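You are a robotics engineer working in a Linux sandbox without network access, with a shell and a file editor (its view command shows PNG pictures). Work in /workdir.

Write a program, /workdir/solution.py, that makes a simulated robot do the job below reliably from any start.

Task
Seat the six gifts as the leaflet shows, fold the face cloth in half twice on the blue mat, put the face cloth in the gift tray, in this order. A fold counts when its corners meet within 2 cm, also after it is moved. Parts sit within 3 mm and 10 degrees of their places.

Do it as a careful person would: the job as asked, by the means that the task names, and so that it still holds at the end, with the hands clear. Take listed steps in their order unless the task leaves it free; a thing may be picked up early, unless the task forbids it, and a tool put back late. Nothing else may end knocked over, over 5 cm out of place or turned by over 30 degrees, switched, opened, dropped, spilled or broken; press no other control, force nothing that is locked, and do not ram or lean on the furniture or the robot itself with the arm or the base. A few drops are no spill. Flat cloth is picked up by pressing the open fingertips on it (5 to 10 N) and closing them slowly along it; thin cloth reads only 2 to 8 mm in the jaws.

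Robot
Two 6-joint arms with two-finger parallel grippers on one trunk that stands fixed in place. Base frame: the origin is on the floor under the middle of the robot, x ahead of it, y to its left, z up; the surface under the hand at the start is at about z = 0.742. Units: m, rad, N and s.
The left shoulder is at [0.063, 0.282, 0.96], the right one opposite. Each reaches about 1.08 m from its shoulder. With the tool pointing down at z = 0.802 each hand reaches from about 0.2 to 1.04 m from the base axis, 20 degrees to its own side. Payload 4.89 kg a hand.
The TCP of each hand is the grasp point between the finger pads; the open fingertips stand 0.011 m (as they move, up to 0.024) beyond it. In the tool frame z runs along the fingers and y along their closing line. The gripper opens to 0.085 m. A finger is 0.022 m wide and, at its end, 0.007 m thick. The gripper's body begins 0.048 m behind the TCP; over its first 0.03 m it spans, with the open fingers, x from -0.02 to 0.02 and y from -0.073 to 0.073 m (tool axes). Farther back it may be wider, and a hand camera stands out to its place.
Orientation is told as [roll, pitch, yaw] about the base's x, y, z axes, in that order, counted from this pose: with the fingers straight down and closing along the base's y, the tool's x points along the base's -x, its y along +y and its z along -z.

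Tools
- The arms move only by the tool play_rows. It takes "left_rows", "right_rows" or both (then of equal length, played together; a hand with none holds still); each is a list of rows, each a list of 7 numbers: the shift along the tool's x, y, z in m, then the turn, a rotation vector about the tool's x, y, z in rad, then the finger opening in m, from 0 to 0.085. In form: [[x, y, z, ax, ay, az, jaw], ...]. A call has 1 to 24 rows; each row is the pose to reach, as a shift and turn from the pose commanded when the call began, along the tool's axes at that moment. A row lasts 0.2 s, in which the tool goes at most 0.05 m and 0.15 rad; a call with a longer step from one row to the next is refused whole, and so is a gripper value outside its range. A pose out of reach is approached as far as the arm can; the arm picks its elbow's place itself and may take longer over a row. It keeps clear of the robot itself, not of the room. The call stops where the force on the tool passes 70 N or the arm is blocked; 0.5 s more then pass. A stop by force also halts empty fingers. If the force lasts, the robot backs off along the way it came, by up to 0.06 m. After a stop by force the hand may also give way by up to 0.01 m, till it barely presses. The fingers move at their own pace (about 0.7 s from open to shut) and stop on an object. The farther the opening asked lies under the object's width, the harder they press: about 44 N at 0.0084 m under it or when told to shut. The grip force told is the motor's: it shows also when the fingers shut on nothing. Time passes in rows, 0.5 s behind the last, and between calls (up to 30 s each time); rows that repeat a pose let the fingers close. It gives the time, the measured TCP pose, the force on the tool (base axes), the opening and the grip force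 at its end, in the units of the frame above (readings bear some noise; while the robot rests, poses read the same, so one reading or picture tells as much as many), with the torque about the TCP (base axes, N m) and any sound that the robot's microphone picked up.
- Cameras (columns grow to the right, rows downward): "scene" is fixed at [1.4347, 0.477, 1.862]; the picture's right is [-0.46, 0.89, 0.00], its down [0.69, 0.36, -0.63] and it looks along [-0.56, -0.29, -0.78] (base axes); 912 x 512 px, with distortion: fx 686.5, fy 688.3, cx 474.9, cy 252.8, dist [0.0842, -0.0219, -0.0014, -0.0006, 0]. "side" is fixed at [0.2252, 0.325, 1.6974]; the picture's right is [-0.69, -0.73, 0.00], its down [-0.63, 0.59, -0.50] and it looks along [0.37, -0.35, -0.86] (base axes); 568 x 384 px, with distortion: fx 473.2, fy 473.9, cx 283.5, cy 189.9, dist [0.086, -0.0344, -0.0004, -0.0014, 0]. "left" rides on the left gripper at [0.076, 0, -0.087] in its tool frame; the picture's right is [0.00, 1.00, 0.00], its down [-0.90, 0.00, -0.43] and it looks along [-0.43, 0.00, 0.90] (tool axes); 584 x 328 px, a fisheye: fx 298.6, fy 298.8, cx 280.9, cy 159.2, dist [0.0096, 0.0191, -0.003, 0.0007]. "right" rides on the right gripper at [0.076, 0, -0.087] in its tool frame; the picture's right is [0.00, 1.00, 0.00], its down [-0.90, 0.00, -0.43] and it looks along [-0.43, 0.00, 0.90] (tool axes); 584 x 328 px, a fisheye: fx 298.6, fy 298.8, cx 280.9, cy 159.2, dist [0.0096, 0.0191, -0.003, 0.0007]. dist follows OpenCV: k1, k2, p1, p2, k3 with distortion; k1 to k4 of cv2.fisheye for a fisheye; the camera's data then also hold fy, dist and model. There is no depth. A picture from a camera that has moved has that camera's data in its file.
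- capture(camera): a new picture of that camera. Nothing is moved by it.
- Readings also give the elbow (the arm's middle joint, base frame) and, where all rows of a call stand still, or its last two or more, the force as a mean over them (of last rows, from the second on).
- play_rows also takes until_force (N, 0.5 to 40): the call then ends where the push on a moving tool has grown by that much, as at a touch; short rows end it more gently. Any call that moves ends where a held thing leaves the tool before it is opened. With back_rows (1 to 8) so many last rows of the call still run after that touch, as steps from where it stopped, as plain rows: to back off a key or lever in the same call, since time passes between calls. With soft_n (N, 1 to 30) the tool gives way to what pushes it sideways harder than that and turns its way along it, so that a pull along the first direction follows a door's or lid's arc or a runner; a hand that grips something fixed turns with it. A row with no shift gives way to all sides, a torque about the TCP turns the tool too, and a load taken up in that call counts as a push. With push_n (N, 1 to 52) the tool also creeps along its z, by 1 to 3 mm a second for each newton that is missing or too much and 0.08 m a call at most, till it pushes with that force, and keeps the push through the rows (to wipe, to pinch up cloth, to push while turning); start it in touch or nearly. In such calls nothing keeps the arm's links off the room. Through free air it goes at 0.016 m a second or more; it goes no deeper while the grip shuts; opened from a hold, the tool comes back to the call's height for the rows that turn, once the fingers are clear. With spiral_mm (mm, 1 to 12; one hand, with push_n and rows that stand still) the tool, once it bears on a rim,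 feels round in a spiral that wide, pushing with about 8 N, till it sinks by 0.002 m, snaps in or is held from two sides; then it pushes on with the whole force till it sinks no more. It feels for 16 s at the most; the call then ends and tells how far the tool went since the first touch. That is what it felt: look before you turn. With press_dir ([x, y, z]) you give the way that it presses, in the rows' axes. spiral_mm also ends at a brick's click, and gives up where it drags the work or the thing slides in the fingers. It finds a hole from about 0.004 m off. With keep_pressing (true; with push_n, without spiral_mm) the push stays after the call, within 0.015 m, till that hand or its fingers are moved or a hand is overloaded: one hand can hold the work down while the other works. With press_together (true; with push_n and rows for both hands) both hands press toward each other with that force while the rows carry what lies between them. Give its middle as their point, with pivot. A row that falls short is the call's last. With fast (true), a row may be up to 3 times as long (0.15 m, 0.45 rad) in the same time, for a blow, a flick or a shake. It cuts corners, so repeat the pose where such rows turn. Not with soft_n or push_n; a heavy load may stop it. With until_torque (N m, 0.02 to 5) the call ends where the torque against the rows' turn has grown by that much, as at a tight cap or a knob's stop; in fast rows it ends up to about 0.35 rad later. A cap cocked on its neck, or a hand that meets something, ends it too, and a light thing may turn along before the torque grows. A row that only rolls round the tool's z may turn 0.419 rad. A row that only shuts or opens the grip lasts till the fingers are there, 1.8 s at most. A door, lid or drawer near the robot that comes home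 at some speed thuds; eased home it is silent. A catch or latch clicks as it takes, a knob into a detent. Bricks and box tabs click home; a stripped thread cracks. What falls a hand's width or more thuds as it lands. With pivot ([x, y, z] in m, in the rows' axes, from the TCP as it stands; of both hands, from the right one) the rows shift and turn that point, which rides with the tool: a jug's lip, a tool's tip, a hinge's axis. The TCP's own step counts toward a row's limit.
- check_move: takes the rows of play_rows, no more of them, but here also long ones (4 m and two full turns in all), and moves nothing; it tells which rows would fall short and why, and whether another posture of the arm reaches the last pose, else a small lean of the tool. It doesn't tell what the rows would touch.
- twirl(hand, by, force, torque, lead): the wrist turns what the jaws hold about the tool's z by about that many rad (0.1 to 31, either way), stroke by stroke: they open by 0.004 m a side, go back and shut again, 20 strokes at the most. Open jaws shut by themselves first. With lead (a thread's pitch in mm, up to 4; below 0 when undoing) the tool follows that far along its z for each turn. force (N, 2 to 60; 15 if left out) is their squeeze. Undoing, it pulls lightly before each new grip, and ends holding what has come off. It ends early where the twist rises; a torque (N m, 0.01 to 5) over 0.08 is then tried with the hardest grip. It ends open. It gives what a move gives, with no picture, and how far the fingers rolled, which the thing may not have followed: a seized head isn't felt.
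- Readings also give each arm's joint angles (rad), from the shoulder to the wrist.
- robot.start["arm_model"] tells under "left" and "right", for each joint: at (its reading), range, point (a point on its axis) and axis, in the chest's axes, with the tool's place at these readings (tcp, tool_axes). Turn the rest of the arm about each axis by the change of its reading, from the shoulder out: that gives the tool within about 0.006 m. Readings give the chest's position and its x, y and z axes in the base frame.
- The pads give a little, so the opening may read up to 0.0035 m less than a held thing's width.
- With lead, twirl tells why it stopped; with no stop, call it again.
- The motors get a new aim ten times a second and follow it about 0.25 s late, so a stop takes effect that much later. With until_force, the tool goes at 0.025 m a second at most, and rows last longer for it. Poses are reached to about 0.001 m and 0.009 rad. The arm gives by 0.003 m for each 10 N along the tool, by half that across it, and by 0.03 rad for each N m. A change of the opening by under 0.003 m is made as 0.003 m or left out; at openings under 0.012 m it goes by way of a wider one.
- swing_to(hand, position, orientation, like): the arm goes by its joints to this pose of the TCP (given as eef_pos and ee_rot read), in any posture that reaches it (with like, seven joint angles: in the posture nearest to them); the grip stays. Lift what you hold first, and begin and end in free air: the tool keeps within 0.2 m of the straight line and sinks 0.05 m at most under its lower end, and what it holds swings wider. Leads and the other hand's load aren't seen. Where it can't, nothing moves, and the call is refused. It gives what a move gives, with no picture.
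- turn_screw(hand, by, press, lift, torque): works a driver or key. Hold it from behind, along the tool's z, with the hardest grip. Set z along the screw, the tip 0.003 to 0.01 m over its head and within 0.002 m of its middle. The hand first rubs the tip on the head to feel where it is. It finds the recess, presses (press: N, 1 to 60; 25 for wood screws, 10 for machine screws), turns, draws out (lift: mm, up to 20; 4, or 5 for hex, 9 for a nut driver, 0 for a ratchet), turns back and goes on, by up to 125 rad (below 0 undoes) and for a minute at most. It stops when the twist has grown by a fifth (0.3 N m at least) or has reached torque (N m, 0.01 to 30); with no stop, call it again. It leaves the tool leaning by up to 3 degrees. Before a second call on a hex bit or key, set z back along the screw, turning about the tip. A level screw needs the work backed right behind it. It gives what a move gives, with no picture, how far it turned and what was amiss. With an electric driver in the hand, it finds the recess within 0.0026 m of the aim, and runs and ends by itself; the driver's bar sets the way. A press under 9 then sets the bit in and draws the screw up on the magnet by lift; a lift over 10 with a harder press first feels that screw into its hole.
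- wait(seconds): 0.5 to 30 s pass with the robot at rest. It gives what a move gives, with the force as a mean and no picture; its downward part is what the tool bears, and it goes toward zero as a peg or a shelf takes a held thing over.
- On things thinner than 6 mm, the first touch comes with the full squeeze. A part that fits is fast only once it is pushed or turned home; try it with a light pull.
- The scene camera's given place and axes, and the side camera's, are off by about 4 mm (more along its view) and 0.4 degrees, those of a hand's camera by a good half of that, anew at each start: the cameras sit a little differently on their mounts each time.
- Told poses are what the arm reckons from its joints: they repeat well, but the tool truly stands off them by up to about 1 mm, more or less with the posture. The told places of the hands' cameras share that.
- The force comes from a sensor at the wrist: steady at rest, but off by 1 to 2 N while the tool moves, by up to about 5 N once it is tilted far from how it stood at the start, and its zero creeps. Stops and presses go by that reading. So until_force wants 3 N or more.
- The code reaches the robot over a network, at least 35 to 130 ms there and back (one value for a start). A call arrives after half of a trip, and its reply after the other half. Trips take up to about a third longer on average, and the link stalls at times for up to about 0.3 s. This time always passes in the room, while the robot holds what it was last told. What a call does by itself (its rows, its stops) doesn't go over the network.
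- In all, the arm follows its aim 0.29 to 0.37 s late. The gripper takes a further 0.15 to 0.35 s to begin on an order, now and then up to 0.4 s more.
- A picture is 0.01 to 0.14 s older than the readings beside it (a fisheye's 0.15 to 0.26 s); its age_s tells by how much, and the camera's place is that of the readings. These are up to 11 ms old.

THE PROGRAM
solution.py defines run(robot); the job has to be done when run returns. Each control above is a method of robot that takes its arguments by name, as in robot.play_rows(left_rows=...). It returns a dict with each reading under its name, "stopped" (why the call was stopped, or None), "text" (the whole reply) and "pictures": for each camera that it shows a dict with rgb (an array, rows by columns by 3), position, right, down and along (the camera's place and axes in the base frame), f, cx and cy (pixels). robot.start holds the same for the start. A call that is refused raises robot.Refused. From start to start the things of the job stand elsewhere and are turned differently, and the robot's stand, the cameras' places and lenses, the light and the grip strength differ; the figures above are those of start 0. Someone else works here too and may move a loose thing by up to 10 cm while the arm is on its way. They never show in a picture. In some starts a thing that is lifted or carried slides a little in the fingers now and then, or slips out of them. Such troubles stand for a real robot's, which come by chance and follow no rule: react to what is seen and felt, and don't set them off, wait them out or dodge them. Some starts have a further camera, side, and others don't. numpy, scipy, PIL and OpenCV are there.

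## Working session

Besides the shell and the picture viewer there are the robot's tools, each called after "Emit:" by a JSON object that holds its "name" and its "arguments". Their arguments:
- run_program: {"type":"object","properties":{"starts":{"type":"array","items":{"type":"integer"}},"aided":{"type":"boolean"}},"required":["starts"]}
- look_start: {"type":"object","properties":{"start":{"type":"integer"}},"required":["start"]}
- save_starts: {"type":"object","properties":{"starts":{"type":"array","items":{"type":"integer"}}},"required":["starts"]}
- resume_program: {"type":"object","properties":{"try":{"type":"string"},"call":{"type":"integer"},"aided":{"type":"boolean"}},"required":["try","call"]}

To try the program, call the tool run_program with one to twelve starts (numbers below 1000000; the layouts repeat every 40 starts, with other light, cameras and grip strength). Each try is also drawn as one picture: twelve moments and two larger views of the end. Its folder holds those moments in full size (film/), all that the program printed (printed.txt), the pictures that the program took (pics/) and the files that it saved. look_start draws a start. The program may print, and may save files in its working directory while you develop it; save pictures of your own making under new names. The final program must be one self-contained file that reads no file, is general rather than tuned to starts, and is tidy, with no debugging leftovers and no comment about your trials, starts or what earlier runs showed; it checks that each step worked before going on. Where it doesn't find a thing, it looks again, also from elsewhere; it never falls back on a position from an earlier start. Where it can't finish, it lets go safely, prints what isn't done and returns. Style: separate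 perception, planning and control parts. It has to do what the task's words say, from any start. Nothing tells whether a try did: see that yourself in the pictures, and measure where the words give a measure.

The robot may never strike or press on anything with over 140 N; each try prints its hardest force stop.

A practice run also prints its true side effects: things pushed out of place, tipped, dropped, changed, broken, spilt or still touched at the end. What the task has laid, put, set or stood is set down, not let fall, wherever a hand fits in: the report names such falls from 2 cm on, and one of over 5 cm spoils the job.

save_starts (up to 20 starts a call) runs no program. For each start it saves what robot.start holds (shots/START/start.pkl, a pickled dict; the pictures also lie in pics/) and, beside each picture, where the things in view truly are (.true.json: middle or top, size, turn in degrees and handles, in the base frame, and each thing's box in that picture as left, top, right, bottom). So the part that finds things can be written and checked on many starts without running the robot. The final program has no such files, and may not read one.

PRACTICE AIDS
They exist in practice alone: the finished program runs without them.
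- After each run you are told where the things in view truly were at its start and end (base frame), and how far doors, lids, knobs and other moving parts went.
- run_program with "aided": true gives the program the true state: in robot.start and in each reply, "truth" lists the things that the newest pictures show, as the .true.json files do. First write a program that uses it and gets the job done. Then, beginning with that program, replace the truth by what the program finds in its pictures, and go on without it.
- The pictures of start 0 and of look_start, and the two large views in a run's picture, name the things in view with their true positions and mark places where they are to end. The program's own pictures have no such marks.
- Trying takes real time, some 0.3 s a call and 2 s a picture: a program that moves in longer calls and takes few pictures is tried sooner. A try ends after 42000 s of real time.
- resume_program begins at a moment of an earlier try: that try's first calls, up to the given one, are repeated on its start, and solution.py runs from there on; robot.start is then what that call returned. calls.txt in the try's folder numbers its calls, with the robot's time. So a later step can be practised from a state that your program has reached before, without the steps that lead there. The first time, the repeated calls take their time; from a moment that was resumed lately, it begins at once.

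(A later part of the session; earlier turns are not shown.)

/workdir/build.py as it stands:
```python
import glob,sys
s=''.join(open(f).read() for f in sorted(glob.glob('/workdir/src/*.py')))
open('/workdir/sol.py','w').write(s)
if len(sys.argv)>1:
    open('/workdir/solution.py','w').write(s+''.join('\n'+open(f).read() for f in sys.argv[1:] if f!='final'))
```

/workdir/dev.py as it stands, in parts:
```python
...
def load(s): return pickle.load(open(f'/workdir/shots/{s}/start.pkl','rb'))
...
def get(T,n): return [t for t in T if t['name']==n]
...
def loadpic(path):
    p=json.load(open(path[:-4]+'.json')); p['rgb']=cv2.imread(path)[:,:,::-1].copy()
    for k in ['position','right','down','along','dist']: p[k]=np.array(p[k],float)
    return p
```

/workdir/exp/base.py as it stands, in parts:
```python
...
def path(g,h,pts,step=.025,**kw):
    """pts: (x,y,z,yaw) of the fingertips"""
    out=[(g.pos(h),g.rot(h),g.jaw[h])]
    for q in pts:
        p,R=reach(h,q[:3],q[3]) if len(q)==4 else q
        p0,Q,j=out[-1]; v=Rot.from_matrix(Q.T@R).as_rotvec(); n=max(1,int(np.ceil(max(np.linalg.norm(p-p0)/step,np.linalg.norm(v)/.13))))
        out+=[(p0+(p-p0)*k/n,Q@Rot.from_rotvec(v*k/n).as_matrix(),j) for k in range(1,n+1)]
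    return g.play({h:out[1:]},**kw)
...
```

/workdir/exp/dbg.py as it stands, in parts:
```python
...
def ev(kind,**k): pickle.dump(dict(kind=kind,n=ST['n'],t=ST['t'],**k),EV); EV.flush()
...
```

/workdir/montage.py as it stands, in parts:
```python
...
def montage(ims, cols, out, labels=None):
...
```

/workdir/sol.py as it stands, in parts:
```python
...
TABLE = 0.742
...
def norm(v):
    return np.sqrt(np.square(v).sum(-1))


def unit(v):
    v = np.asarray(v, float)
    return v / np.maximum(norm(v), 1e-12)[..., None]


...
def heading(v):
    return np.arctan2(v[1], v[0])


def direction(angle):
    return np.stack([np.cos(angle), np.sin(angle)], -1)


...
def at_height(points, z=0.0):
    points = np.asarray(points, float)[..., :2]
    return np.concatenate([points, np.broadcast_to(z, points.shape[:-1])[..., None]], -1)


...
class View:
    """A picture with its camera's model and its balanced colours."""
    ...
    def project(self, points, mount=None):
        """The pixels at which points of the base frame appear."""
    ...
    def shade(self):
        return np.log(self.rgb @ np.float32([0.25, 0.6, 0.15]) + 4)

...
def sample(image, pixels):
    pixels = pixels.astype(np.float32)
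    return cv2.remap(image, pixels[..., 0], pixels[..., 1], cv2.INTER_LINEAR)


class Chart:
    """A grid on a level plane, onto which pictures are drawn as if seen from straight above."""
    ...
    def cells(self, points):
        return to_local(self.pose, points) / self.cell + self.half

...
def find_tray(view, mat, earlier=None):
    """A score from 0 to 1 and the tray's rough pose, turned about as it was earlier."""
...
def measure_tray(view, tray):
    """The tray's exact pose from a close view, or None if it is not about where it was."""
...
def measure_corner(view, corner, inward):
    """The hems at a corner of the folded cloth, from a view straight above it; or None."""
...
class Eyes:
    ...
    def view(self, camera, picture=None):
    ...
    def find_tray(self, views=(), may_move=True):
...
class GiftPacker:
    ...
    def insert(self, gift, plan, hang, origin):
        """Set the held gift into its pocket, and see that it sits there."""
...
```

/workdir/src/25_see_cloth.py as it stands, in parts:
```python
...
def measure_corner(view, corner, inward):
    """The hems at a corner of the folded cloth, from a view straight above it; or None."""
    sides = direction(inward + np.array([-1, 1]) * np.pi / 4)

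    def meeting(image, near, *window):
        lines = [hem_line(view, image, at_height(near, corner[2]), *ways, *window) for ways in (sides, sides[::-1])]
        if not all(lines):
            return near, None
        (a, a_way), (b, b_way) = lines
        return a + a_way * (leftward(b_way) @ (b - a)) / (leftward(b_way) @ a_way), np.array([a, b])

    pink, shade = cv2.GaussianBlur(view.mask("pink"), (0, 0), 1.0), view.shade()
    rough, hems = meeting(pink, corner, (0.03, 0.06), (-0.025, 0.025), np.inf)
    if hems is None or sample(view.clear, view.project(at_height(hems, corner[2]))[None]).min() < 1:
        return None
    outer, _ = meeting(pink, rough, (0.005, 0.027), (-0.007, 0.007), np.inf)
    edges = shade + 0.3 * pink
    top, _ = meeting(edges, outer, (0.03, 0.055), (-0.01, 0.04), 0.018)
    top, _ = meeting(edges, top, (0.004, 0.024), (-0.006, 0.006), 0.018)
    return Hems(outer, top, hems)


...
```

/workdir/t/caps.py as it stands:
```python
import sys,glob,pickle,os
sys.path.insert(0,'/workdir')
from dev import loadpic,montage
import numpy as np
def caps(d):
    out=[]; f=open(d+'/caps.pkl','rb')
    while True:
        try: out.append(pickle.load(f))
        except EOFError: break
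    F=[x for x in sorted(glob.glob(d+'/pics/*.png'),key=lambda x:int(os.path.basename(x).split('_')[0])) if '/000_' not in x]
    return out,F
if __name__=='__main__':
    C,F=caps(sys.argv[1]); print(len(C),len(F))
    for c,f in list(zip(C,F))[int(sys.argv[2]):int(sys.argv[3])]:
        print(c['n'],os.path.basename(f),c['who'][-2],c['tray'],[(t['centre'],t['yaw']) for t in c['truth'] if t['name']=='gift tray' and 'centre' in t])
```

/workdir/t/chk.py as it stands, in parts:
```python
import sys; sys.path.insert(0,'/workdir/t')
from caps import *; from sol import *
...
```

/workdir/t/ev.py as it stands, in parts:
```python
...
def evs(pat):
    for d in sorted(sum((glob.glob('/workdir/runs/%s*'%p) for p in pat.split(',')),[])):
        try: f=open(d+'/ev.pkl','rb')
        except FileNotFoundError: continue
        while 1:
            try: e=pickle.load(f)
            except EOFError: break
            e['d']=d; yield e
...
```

View /workdir/v/m0.png

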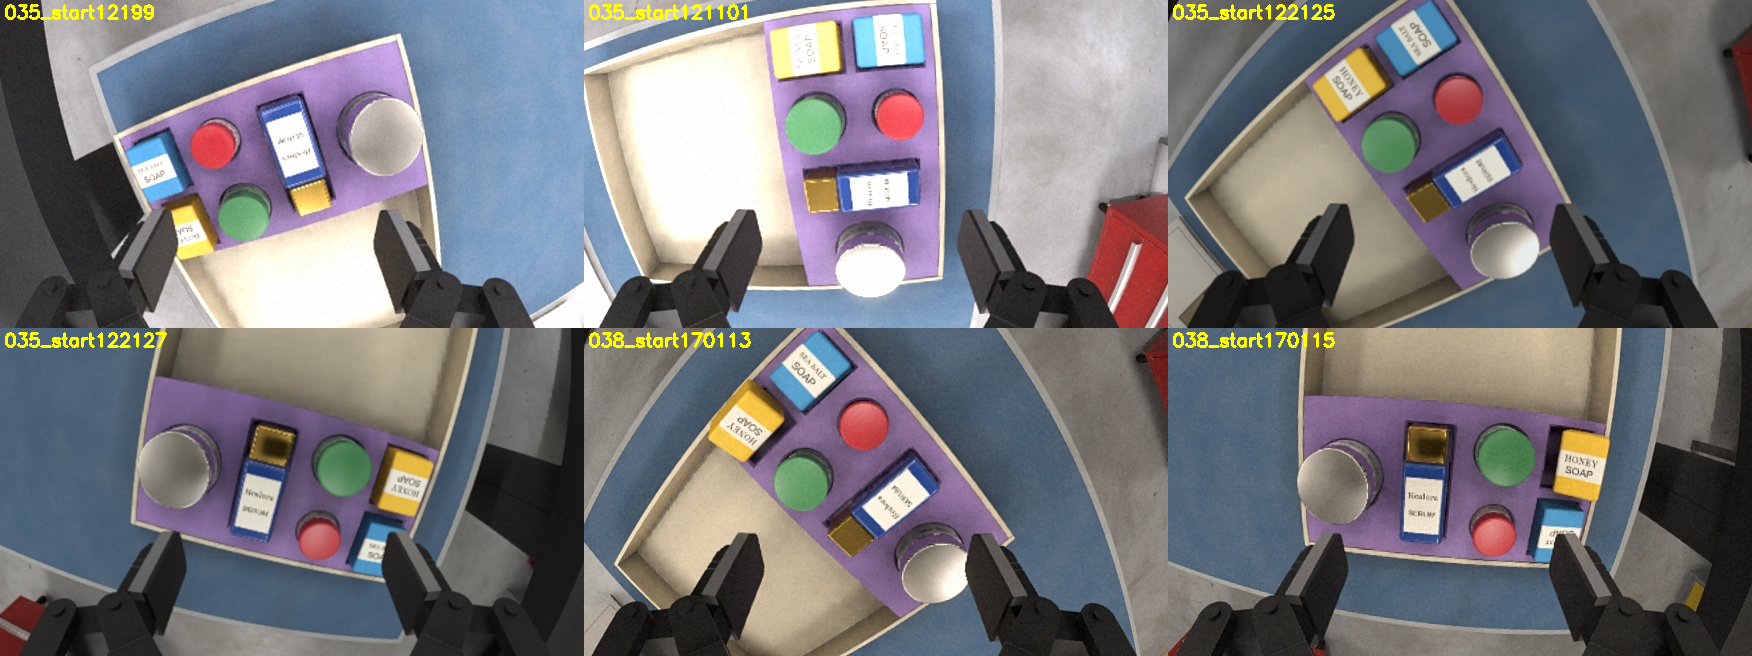

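```bash
cd /workdir && sed -n 14,36p runs/038_start170/log.txt | cut -c1-200; for d in runs/02[0-3]* runs/03[158]*; do [ -f $d/log.txt ] && echo "${d#runs/} slips $(grep -c 'STOP.*left the tool' $d/log.txt) tilt $(grep -v 'tilt 0' $d/log.txt | grep -c 'foot') !! $(grep -c 'approach !!\|seat !!' $d/log.txt) $(grep -o 'Not done.*' $d/printed.txt | cut -c1-90)"; done | grep -v "slips 0 tilt 0 !! 0 $"
```

```text
[74 t159]    touch -0.2 [-0.4  0.1  0.4]
[78 t164]    seated err [ 0.7 -1.3] 0deg foot 0.766 tilt 0
[81 t172] honey soap right [ 3.142 -0.6   -3.142  0.02 ]  err [3.6 2.2] 1deg foot 0.742 tilt 0
[91 t198]    touch 8.6 [-0.4 -0.2 -0.2]
[92 t207] STOP stopped in row 3 (right hand): it sank and bears again, or is held from two sides; the commanded pose is now the measured one
[92 t207]    spiral ["right joints allow a turn about the tool's z of: [5.76, -0.175]", 'the right tool went since the first touch: [-0.0067, -0.0003, -0.005]'] [-7.7  0.  -5.1]
[96 t212]    seated err [ 7.4 -0.8] 0deg foot 0.766 tilt 31
[99 t222] sea salt soap right [1.571 0.    0.    0.02 ]  err [0.7 0. ] -0deg foot 0.742 tilt 0
[107 t238]    touch -0.6 [-0.1  0.2 -0.5]
[111 t244]    seated err [ 0.4 -0.1] -1deg foot 0.766 tilt 0
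[115 t252] CHECK 5 ['err [ 6.8 -0.7] 0deg foot 0.766 tilt 30']
[122 t274] mount left [ 0.6  1.7  1.8 -3.1 -0.9 -1.9] tray [ 0.459  -0.2229  2.9747] [[0.459, -0.222, 0.759]]
[124 t280] cloth area 0.24 true 0.24 sides [117  64 150  81] diag [181  98] cand 3:3/0.4 1:23/0.2 0:23/0.2 0:48/0.7 2:57/0.4 2:1/0.6 3:40/0.3 3:38/0.3
[128 t295]    aim [('r', 1, 31)]
[131 t302]    pinch [('r', 4.9, 7, 'tilt 0.00')]
[138 t320] cloth area 0.42 true 0.40 sides [ 14 225 124 209] diag [236 204] cand 3:52/0.6 2:3/0.8 0:46/0.5 1:28/0.5 3:108/0.3
[140 t327]    aim [('r', 2, 39)]
[143 t335]    pinch [('r', 6.8, 7, 'tilt 0.00')]
[151 t356] cloth area 0.44 true 0.42 sides [ 84 213 235 137] diag [293 126] cand 1:6/0.7 3:33/0.1 3:14/0.3 0:4/0.8 1:14/0.3 2:14/0.4
[155 t369]    aim [('l', 1, 31), ('r', 2, 9)]
[158 t378]    pinch [('l', 10.8, 23, 'tilt 0.15')]
[161 t386]    grope [('r', 7.6, 14, 'tilt 0.00')]
[163 t394]    taut 196 [2.1, 2.4] [9 4] [1, 1]
021_start41 slips 0 tilt 1 !! 2 Not done: the face cream jar is not seated
021_start42 slips 0 tilt 5 !! 0 Not done: the face cream jar is not seated
021_start48 slips 0 tilt 0 !! 0 Not done: the face cream jar is not seated
021_start50 slips 1 tilt 3 !! 0 
021_start58 slips 1 tilt 2 !! 7 Not done: the eye cream pot is not seated
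021_start63 slips 0 tilt 3 !! 0 Not done: the face cream jar is not seated
021_start65 slips 0 tilt 0 !! 8 Not done: the face cream jar is not seated
021_start71 slips 0 tilt 3 !! 0 Not done: the face cream jar is not seated
022_start41 slips 0 tilt 0 !! 17 
022_start42 slips 1 tilt 0 !! 13 Not done: the lip balm pot is not seated (the lip balm pot is not where it was)
022_start50 slips 2 tilt 0 !! 6 Not done: the lip balm pot was not found
022_start58 slips 1 tilt 0 !! 2 
022_start65 slips 0 tilt 0 !! 14 Not done: the honey soap is not seated (the right hand fell short)
022_start71 slips 0 tilt 0 !! 1 
023_start65 slips 0 tilt 0 !! 1 Not done: the honey soap is not seated (the right hand fell short)
023_start71 slips 0 tilt 0 !! 1 Not done: the face cloth could not be spread out
023_start81 slips 1 tilt 1 !! 6 Not done: the lip balm pot is not seated (the lip balm pot is not where it was)
023_start83 slips 0 tilt 0 !! 1 Not done: the face cloth could not be spread out
023_start87 slips 0 tilt 0 !! 7 Not done: the face cream jar is not seated (the face cream jar is not where it was)
023_start89 slips 2 tilt 0 !! 0 Not done: the face cloth could not be spread out
031_start103 slips 0 tilt 0 !! 0 Not done: the face cloth could not be spread out
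031_start104 slips 1 tilt 0 !! 0 
031_start86 slips 1 tilt 1 !! 6 Not done: the lip balm pot is not seated (the lip balm pot is not where it was)
031_start88 slips 2 tilt 0 !! 0 Not done: the face cloth could not be spread out
031_start91 slips 1 tilt 0 !! 1 Not done: the face cloth could not be spread out
035_start121 slips 0 tilt 0 !! 6 Not done: the honey soap is not seated (a finger met something)
035_start122 slips 2 tilt 0 !! 1 Not done: the face cloth could not be spread out
035_start123 slips 4 tilt 0 !! 1 
035_start126 slips 3 tilt 0 !! 0 Not done: the face cloth could not be spread out
035_start129 slips 1 tilt 0 !! 1 
035_start134 slips 3 tilt 0 !! 0 Not done: the face cloth could not be spread out
038_start160 slips 1 tilt 0 !! 1 
038_start166 slips 1 tilt 0 !! 1 
038_start170 slips 1 tilt 2 !! 1 
038_start179 slips 0 tilt 0 !! 1 
```

```bash
cd /workdir && for d in runs/02[1-3]* runs/03[158]*; do [ -f $d/log.txt ] && sed '/CHECK/q' $d/log.txt | grep -B1 -A3 'STOP.*left the tool' | grep -v "play !!\|seat !! stopped" | sed "s/^/${d#runs/} /; s/; the commanded.*//; s/stopped in//" | cut -c1-170; done; sed -n 66,74p runs/031_start86/calls.txt | cut -c1-200
```

```text
021_start50 [37 t86] serum bottle right [4.712 0.    0.    0.02 ]  err [-0.3 -0.7] -0deg foot 0.742 tilt 0
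021_start50 [41 t95] STOP  row 5 (right hand): the held thing left the tool
021_start50 [41 t95] set_down !!  row 5 (right hand): the held thing left the tool
021_start50 [47 t102] serum bottle right [4.712 0.    0.    0.02 ]  err [-0.1 -0.8] -0deg foot 0.742 tilt 0
021_start58 [24 t60] face cream jar right [0.524 0.    2.618 0.02 ]  err [-0.2 -0. ] 0deg foot 0.742 tilt 0
021_start58 [28 t67] STOP  row 6 (right hand): the held thing left the tool
021_start58 [28 t67] set_down !!  row 6 (right hand): the held thing left the tool
021_start58 [35 t72] face cream jar right [0.524 0.    2.618 0.02 ]  err [-0.1 -0.3] 0deg foot 0.742 tilt 0
022_start42 [52 t126] lip balm pot right [ 4.189 -0.2   -2.618  0.02 ]  err [-0.2  0.9] 0deg foot 0.742 tilt 0
022_start42 [56 t133] STOP  row 5 (right hand): the held thing left the tool
022_start42 [62 t140] approach !! the lip balm pot is not where it was
022_start50 [27 t76] serum bottle right [4.712 0.    0.    0.02 ]  err [-0.7 -0.6] -0deg foot 0.742 tilt 0
022_start50 [31 t84] STOP  row 5 (right hand): the held thing left the tool
022_start50 [37 t92] serum bottle right [4.712 0.    0.    0.02 ]  err [ 0.4 -0.2] -1deg foot 0.742 tilt 0
022_start50 --
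022_start50 [134 t262] lip balm pot right [0.   0.   0.   0.02] Spot(pose=array([ 0.6578, -0.0902,  0.    ]), foot=0.742) err [-3.3 -0.5] 0deg foot 0.766 tilt 0
022_start50 [138 t270] STOP  row 10 (right hand): the held thing left the tool
022_start50 [153 t291] find_gift !! the lip balm pot was not found
022_start58 [28 t69] face cream jar right [0.   0.   0.   0.02] Spot(pose=array([ 0.6786, -0.0753,  0.    ]), foot=0.742) err [-2.3 -0.3] 0deg foot 0.766 tilt 0
022_start58 [32 t77] STOP  row 6 (right hand): the held thing left the tool
022_start58 [39 t83] face cream jar right [0.524 0.    2.618 0.02 ]  err [-1.1 -0.3] 0deg foot 0.742 tilt 0
023_start81 [57 t148] lip balm pot right [1.571 0.    3.142 0.02 ]  err [ 0.9 -0.5] 0deg foot 0.742 tilt 0
023_start81 [62 t159] STOP  row 18 (right hand): the held thing left the tool
023_start81 [79 t180] lip balm pot right [1.571 0.    3.142 0.02 ]  err [ -4.9 -13.1] 0deg foot 0.737 tilt 90
023_start81 [88 t198]    touch 9.3 [ 0.4  0.2 -0.4]
031_start86 [61 t142] lip balm pot left [1.571 0.    3.142 0.02 ]  err [ 0.3 -0.6] 0deg foot 0.742 tilt 0
031_start86 [66 t153] STOP  row 16 (left hand): the held thing left the tool
031_start86 [83 t178] approach !! the lip balm pot is not where it was
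031_start86 [101 t206] approach !! the lip balm pot is not where it was
035_start122 [98 t206] sea salt soap right [1.571 0.    0.    0.02 ]  err [0.2 0.5] 0deg foot 0.742 tilt 0
035_start122 [103 t215] STOP  row 7 (right hand): the held thing left the tool
035_start122 [109 t222] sea salt soap right [1.571 0.    0.    0.02 ]  err [0.3 0.2] -0deg foot 0.742 tilt 0
035_start122 [118 t241]    touch 11.2 [ 0.  -0.3  1.2]
66 152.9 s play_rows
67 154.3 s play_rows
68 155.4 s play_rows
69 156.4 s play_rows
70 156.8 s capture
71 157.3 s capture
72 159.6 s play_rows
73 160.0 s capture
74 163.5 s play_rows
```

```bash
cd /workdir && cat > t/mc.py <<'E'
import sys; sys.path.insert(0,'/workdir/t')
from caps import *; from sol import *
import sol
def evs(d):
    out=[]; f=open(d+'/ev.pkl','rb')
    while True:
        try: out.append(pickle.load(f))
        except EOFError: return out
def data(pats):
    D=[]
    for d in sorted(sum((glob.glob('/workdir/runs/%s*'%p) for p in pats),[])):
        C,F=caps(d); F=F[-len(C):]; M={c['n']:(c,f) for c,f in zip(C,F)}
        for e in evs(d):
            if e['kind']=='hems' and e['K'] is not None:
                c,f=M[e['n']]; q,k,l=e['quad'],e['k'],e['l']; K=e['K']
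                if l>3 and k: continue
                idx={1:[0],2:[3-3*k,2-k]}.get(l,[0,1,2,3])
                D.append(dict(name=d[-12:].replace('_start',':')+':%d'%e['n'],f=f,c=c,corner=at_height(q[k],TABLE+.005*l),inward=heading(unit(q[k-1]-q[k])+unit(q[k-3]-q[k])),K=K[idx],l=l))
    return D
if __name__=='__main__':
    ims=[];names=[];E={}
    for s in data(sys.argv[1].split(',')):
        v=View(loadpic(s['f']),None,s['c']['mount'],s['c']['width']); h=measure_corner(v,s['corner'],s['inward'])
        err=norm(h.top-s['K'][-1,:2])*1000 if h else 99; E.setdefault(s['l'],[]).append(int(round(err)))
        if err>float(sys.argv[2]) and s['l']>1:
            ch=Chart((*(s['corner'][:2]+.03*direction(s['inward'])),s['inward']-np.pi/4),(.11,.11),.0005); px=v.project(at_height(ch.points,s['corner'][2])); im=np.uint8(sample(v.rgb,px))[...,::-1].copy()
            for p in s['K']: cv2.circle(im,tuple(np.int32(ch.cells(p))),2,(0,160,0),-1)
            cv2.circle(im,tuple(np.int32(ch.cells(s['K'][-1]))),5,(0,160,0),1)
            if h: cv2.drawMarker(im,tuple(np.int32(ch.cells(h.top))),(255,0,0),0,8); cv2.drawMarker(im,tuple(np.int32(ch.cells(h.outer))),(0,0,0),1,6)
            ims.append(im); names.append(s['name'][4:]+' L%d z%d'%(s['l'],(s['K'][-1,2]-TABLE)*1000))
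    for l in E: print(l,sorted(E[l]))
    if ims: montage(ims[:32],8,'/workdir/v/m0.png',names)
E
python t/mc.py 038,037 4.5
```

```text
1 [0, 0, 0, 0, 1, 1, 1, 1, 1, 1, 1, 2, 11, 48]
2 [0, 0, 1, 1, 1, 1, 1, 1, 1, 1, 1, 1, 1, 1, 1, 2, 2, 2, 2, 2, 2, 3, 3, 3, 3, 3, 37, 42]
4 [0, 0, 1, 1, 1, 1, 1, 1, 1, 1, 1, 1, 1, 1, 1, 1, 1, 1, 1, 1, 1, 1, 1, 1, 1, 1, 1, 1, 2, 2, 2, 2, 2, 2, 2, 2, 2, 2, 2, 2, 2, 2, 3, 3, 4, 12, 19]
5 [1, 1, 1, 1, 2, 2, 2, 2, 5, 13, 27]
```

View /workdir/v/m0.png

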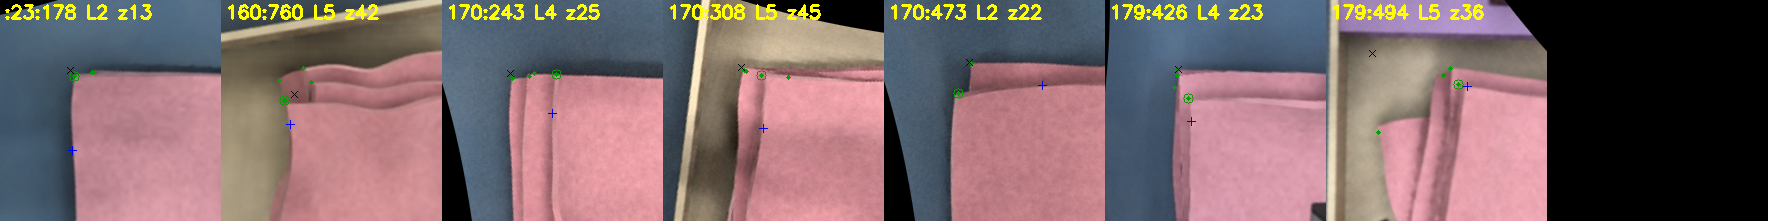

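```bash
cd /workdir && cat > t/mc2.py <<'E'
from mc import *
D=data(['038','037'])
V=[View(loadpic(s['f']),None,s['c']['mount'],s['c']['width']) for s in D]
def prof(view,image,corner,along,across,runs,depths,sig,stat):
    slopes, steps = np.linspace(-0.3, 0.3, 25), np.arange(*depths, 0.0004)
    ways = along + slopes[:, None] * across
    middles = corner[:2] + np.mean(runs) * along + steps[:, None] * across
    points = middles + (np.linspace(-0.5, 0.5, 40)[:, None, None] * np.ptp(runs) * ways)[:, :, None]
    values = sample(image, view.project(at_height(points, corner[2])).reshape(-1, len(steps), 2))
    rise = ndimage.gaussian_filter1d(values.reshape(points.shape[:-1]), sig, order=1) / 0.4
    noise=np.median(np.abs(rise[:,:,steps>.012]))
    r=np.abs(np.median(rise,0)) if stat[0]=='m' else np.abs(np.tanh(rise/noise/3).mean(0))*noise*3
    return steps,r.max(0)/(noise if stat[1]=='n' else .001)
for runs,sig,stat in itertools.product(((.03,.055),(.02,.075)),(1.3,),('ma','mn','tn')):
    T=[];N=[]
    for s,v in zip(D,V):
        sides=direction(s['inward']+np.array([-1,1])*np.pi/4); im=v.shade(); K=s['K']
        for al,ac in (sides,sides[::-1]):
            st,p=prof(v,im,K[-1],al,ac,runs,(-.008,.04),sig,stat)
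            if ((K[-1,:2]-K[:,:2])@ac).max()>.005: T.append(p[np.abs(st)<.007].max())
            N.append(p[st>.012].max())
    print(runs,sig,stat,'true',np.round(sorted(T)[:9],1),len(T),'noise',np.round(sorted(N)[-12:],1))
E
cd t && python mc2.py
```

```text
(0.03, 0.055) 1.3 ma true [101.7 111.5 113.9 125.6 127.4 131.4 136.4 138.4 139.2] 96 noise [23.4 23.5 23.9 24.3 24.5 26.9 28.  29.3 31.2 31.4 33.7 34.5]
(0.03, 0.055) 1.3 mn true [11.8 12.8 14.4 14.6 18.9 19.2 20.1 20.4 20.7] 96 noise [ 2.3  2.6  2.9  nan  nan  2.2  2.2  2.2  2.4  3.9  9.  33.9]
(0.03, 0.055) 1.3 tn true [3. 3. 3. 3. 3. 3. 3. 3. 3.] 96 noise [1.6 1.6 1.6 1.7 1.7 1.7 1.7 1.8 nan nan 1.8 2.1]
(0.02, 0.075) 1.3 ma true [ 64.  110.2 111.5 112.  118.5 119.3 123.4 125.2 126.5] 96 noise [17.6 17.8 18.2 18.4 19.1 19.2 19.7 20.  20.8 21.2 21.5 25.6]
(0.02, 0.075) 1.3 mn true [14.9 14.9 15.2 15.9 16.3 16.3 18.1 19.1 19.5] 96 noise [1.7 1.7 1.7 1.7 1.8 1.9 2.1 2.1 2.2 2.2 2.2 2.8]
(0.02, 0.075) 1.3 tn true [2.6 2.6 2.7 2.8 2.9 2.9 3.  3.  3. ] 96 noise [1.3 1.3 1.3 1.3 1.4 1.4 1.4 1.5 1.5 1.6 1.6 1.8]/workdir/t/mc2.py:13: RuntimeWarning: divide by zero encountered in divide
  return steps,r.max(0)/(noise if stat[1]=='n' else .001)
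/workdir/t/mc2.py:13: RuntimeWarning: invalid value encountered in divide
  return steps,r.max(0)/(noise if stat[1]=='n' else .001)
/workdir/t/mc2.py:12: RuntimeWarning: divide by zero encountered in divide
  r=np.abs(np.median(rise,0)) if stat[0]=='m' else np.abs(np.tanh(rise/noise/3).mean(0))*noise*3
/workdir/t/mc2.py:12: RuntimeWarning: invalid value encountered in divide
  r=np.abs(np.median(rise,0)) if stat[0]=='m' else np.abs(np.tanh(rise/noise/3).mean(0))*noise*3
```

```bash
cd /workdir && sed -i 's/0.04), 0.018)/0.04), 0.055)/; s/0.006), 0.018)/0.006), 0.055)/' src/25_see_cloth.py && python build.py && python t/mc.py 038,037 4.5 && cat > t/trk.py <<'E'
from mc import *
E=[];n=0
for d in sorted(glob.glob('/workdir/runs/038*')):
    C,F=caps(d)
    for c,f in list(zip(C,F)):
        if c['who'][-3:-2]!=['find_cloth']: continue
        T=[t for t in c['truth'] if t['name']=='gift tray' and 'centre' in t]
        v=View(loadpic(f),None,c['mount'],c['width']); p=measure_tray(v,c['tray']); n+=1
        if p is None: p=measure_tray(v,find_tray(v,c['mat'],c['tray'])[1])
        if p is not None: E.append((round(norm(p[:2]-T[0]['centre'][:2])*1000) if T else 999,d[-3:],c['n']))
print(n,len(E),sorted(E)[-12:],np.median([e[0] for e in E]))
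E
cd t; time python trk.py; cat ../ed.py; cat ../exp/c1.py; cat wp.py plan.py | head -40 | cut -c1-220
```

```text
1 [0, 0, 0, 0, 1, 1, 1, 1, 1, 1, 1, 1, 2, 48]
2 [0, 0, 1, 1, 1, 1, 1, 1, 1, 1, 1, 1, 1, 1, 1, 1, 2, 2, 2, 2, 2, 2, 3, 3, 3, 3, 3, 4]
4 [0, 0, 1, 1, 1, 1, 1, 1, 1, 1, 1, 1, 1, 1, 1, 1, 1, 1, 1, 1, 1, 1, 1, 1, 1, 1, 1, 1, 2, 2, 2, 2, 2, 2, 2, 2, 2, 2, 2, 3, 3, 3, 3, 3, 4, 4, 7]
5 [1, 1, 1, 1, 2, 2, 2, 2, 2, 11, 13]
214 143 [(2, '164', 635), (2, '164', 652), (2, '166', 135), (2, '172', 255), (2, '172', 313), (2, '172', 407), (2, '172', 487), (2, '179', 317), (2, '179', 354), (3, '160', 660), (3, '164', 477), (57, '160', 679)] 1.0
import glob
def _f(a):
    F=[f for f in sorted(glob.glob('/workdir/src/*.py')) if a in open(f).read()]; assert len(F)==1 and open(F[0]).read().count(a)==1,(a,F); return F[0]
def sub(a,b,new):
    p=_f(a); s=open(p).read(); i=s.index(a); j=s.index(b,i+1) if b else len(s); open(p,'w').write(s[:i]+new+s[j:])
def rep(a,b):
    p=_f(a); s=open(p).read(); open(p,'w').write(s.replace(a,b))
def cycle(s,wp):
    global SECOND_SHORT
    R=s.random; SCOOP_DEPTH[2]=R.choice((.04,.046)); SECOND_SHORT=SCOOP_DEPTH[2]+.003; SCOOP_PRESS[2]=R.choice((.0013,.0035)); b=int(R.integers(2)); SECOND_BRUSH[:]=[(.04,.08,0),(.035,.055,.008)][b]; ST['var']='brush%d'%b
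    cloth,stack,hems=s.fold_again(*s.fold_once(*s.spread(wp)))
    for i in range(4):
        SCOOP_DEPTH[4]=R.choice((.05,.058,.066)); SCOOP_INSET[4]=R.choice((.028,.04)); SCOOP_PRESS[4]=R.choice((.0013,.005)); ST['var']='carry%d'%i
        for k in (1,3): s.eyes.hems_at(stack,k,4)
        P=KK()[:,:2]
        if i==3 or norm(P[:,None]-P).max()>.022: break
        q=stack+hems.outer-stack[0]; plan=None
        for turn in R.permutation([.8,-.8,1.5,-1.5]).tolist()+[.3,-.3,0]:
            place=wp.mean(0)+turned(q-q.mean(0),turn); plan=best_hand(s.bench,stow_stroke(q,place))
            if slant(plan)<.2 or turn==0: break
        if not plan: break
        s.hands.handle(plan,cloth,.012); s.bench.cloth=place; cloth,stack=s.eyes.find_folded(place,5); hems=s.eyes.hems_at(stack,0,4)
    ST['var']='tray'; cloth,stack,hems=s.stow(cloth,stack,hems)
    for k in (1,3): s.eyes.hems_at(stack,k,5)
def pack(s):
    s.random=np.random.default_rng(int(abs(s.bench.mat[0])*1e6)); wp=plan_workplace(s.bench)
    for h in HANDS:
        with suppress(Setback):
            if h not in s.eyes.mounts: s.eyes.calibrate(h)
    while time.time()-T0<MINUTES*60:
        try: cycle(s,wp)
        except Setback as e: log('CYCLE FAILED',e); s.arms.let_go()
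_sa=GiftPacker.seat_all
def sa(s):
    for g in GIFTS:
        with suppress(Unfinished): persist(s.arms,lambda:s.seat(g),3,'')
    with suppress(Setback): s.eyes.check_gifts()
    s.bench.seated=set(GIFTS)
GiftPacker.seat_all=sa
ClothFolder.pack=pack; T0=time.time(); MINUTES=50
_ha=Eyes.hems_at
def ha(s,q,k,l):
    r=_ha(s,q,k,l); t=KK()[2-k if l==2 else 3,:2]
    return r._replace(top=t) if (l==2 or (l>3 and k==0)) and norm(r.top-t)>.006 else r
Eyes.hems_at=ha
import sys,time; sys.path.insert(0,'/workdir/t')
from plan import *
from multiprocessing import Pool
def one(s):
    b=bench_of(s); t0=time.time(); im=np.full((200,220,3),255,np.uint8); U=lambda P:np.int32(np.stack([110-np.array(P)[...,1]*140,195-np.array(P)[...,0]*140],-1))
    for P,c in ((to_world(b.mat,centred_box(MAT)),(200,120,0)),(to_world(b.tray,centred_box(TRAY)),(0,0,0)),(to_world(b.tray,box(*INSERT)),(200,0,200))): cv2.polylines(im,[U(P)],1,c)
    cv2.polylines(im,[U(to_world(b.mat,[(-.2,-.25),(.2,-.25)]))],0,(0,0,0),2)
    for h in HANDS: cv2.circle(im,tuple(U(ARM_BASE[h])),int(.905*140),(180,180,180))
    try:
        sq=plan_workplace(b); p=plan_folding(b,sq); cv2.polylines(im,[U(sq)],1,(0,0,255)); cv2.polylines(im,[U(sq[[0,3]])],1,(0,0,255),3); cv2.circle(im,tuple(U(sq[2 if p.toward>0 else 1])),4,(0,150,0),-1); l='%.2f'%p.sl
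    except Unfinished: l='NONE'
    cv2.putText(im,'%d %s %.0fs'%(s,l,time.time()-t0),(2,195),0,.5,(0,0,0)); return im
if __name__=='__main__': montage(Pool(2).map(one,range(40)),8,'/workdir/v/m0.png',['']*40)
import sys,time; sys.path.insert(0,'/workdir')
from dev import *
from sol import *
def bench_of(s):
    T=truth(s); b=Bench(); m=get(T,'blue mat')[0]; tr=[t for t in get(T,'gift tray') if 'centre' in t][0]
    b.mat=np.array([*m['top'][:2],np.radians(m['yaw'])]); b.tray=np.array([*tr['centre'][:2],np.radians(tr['yaw'])])
    if to_local(b.mat,b.tray)[0]>0: b.mat[2]=wrap(b.mat[2]+np.pi)
    b.leaflet_sides=(-1,); S=get(T,'guest soap')
    for g in GIFTS:
        t=S.pop() if 'soap' in g.name else get(T,g.name)[0]; b.loose[g]=Spot(np.array([*t['centre'][:2],np.radians(t['yaw'])]),TABLE)
    return b
if __name__=='__main__':
  now={h:rest_pose(h) for h in HANDS}
  for s in range(40):
    b=bench_of(s); fav=set(); o=''; t0=time.time()
    for g in GIFTS:
        p=plan_transfer(b,g,b.loose[g],b.pocket(g),now,fav)
        if p: fav.add(p.hand); o+=f' {p.hand[0]}{p.pitch or ""}'
        else: o+=' STAGE' if plan_staging(b,g,b.loose[g],now,fav) else ' FAIL'
        del b.loose[g]; b.seated.add(g)
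    print(s,o,round(time.time()-t0,1),end=' | ')
real	0m39.035s
user	0m38.875s
sys	0m0.207s
```

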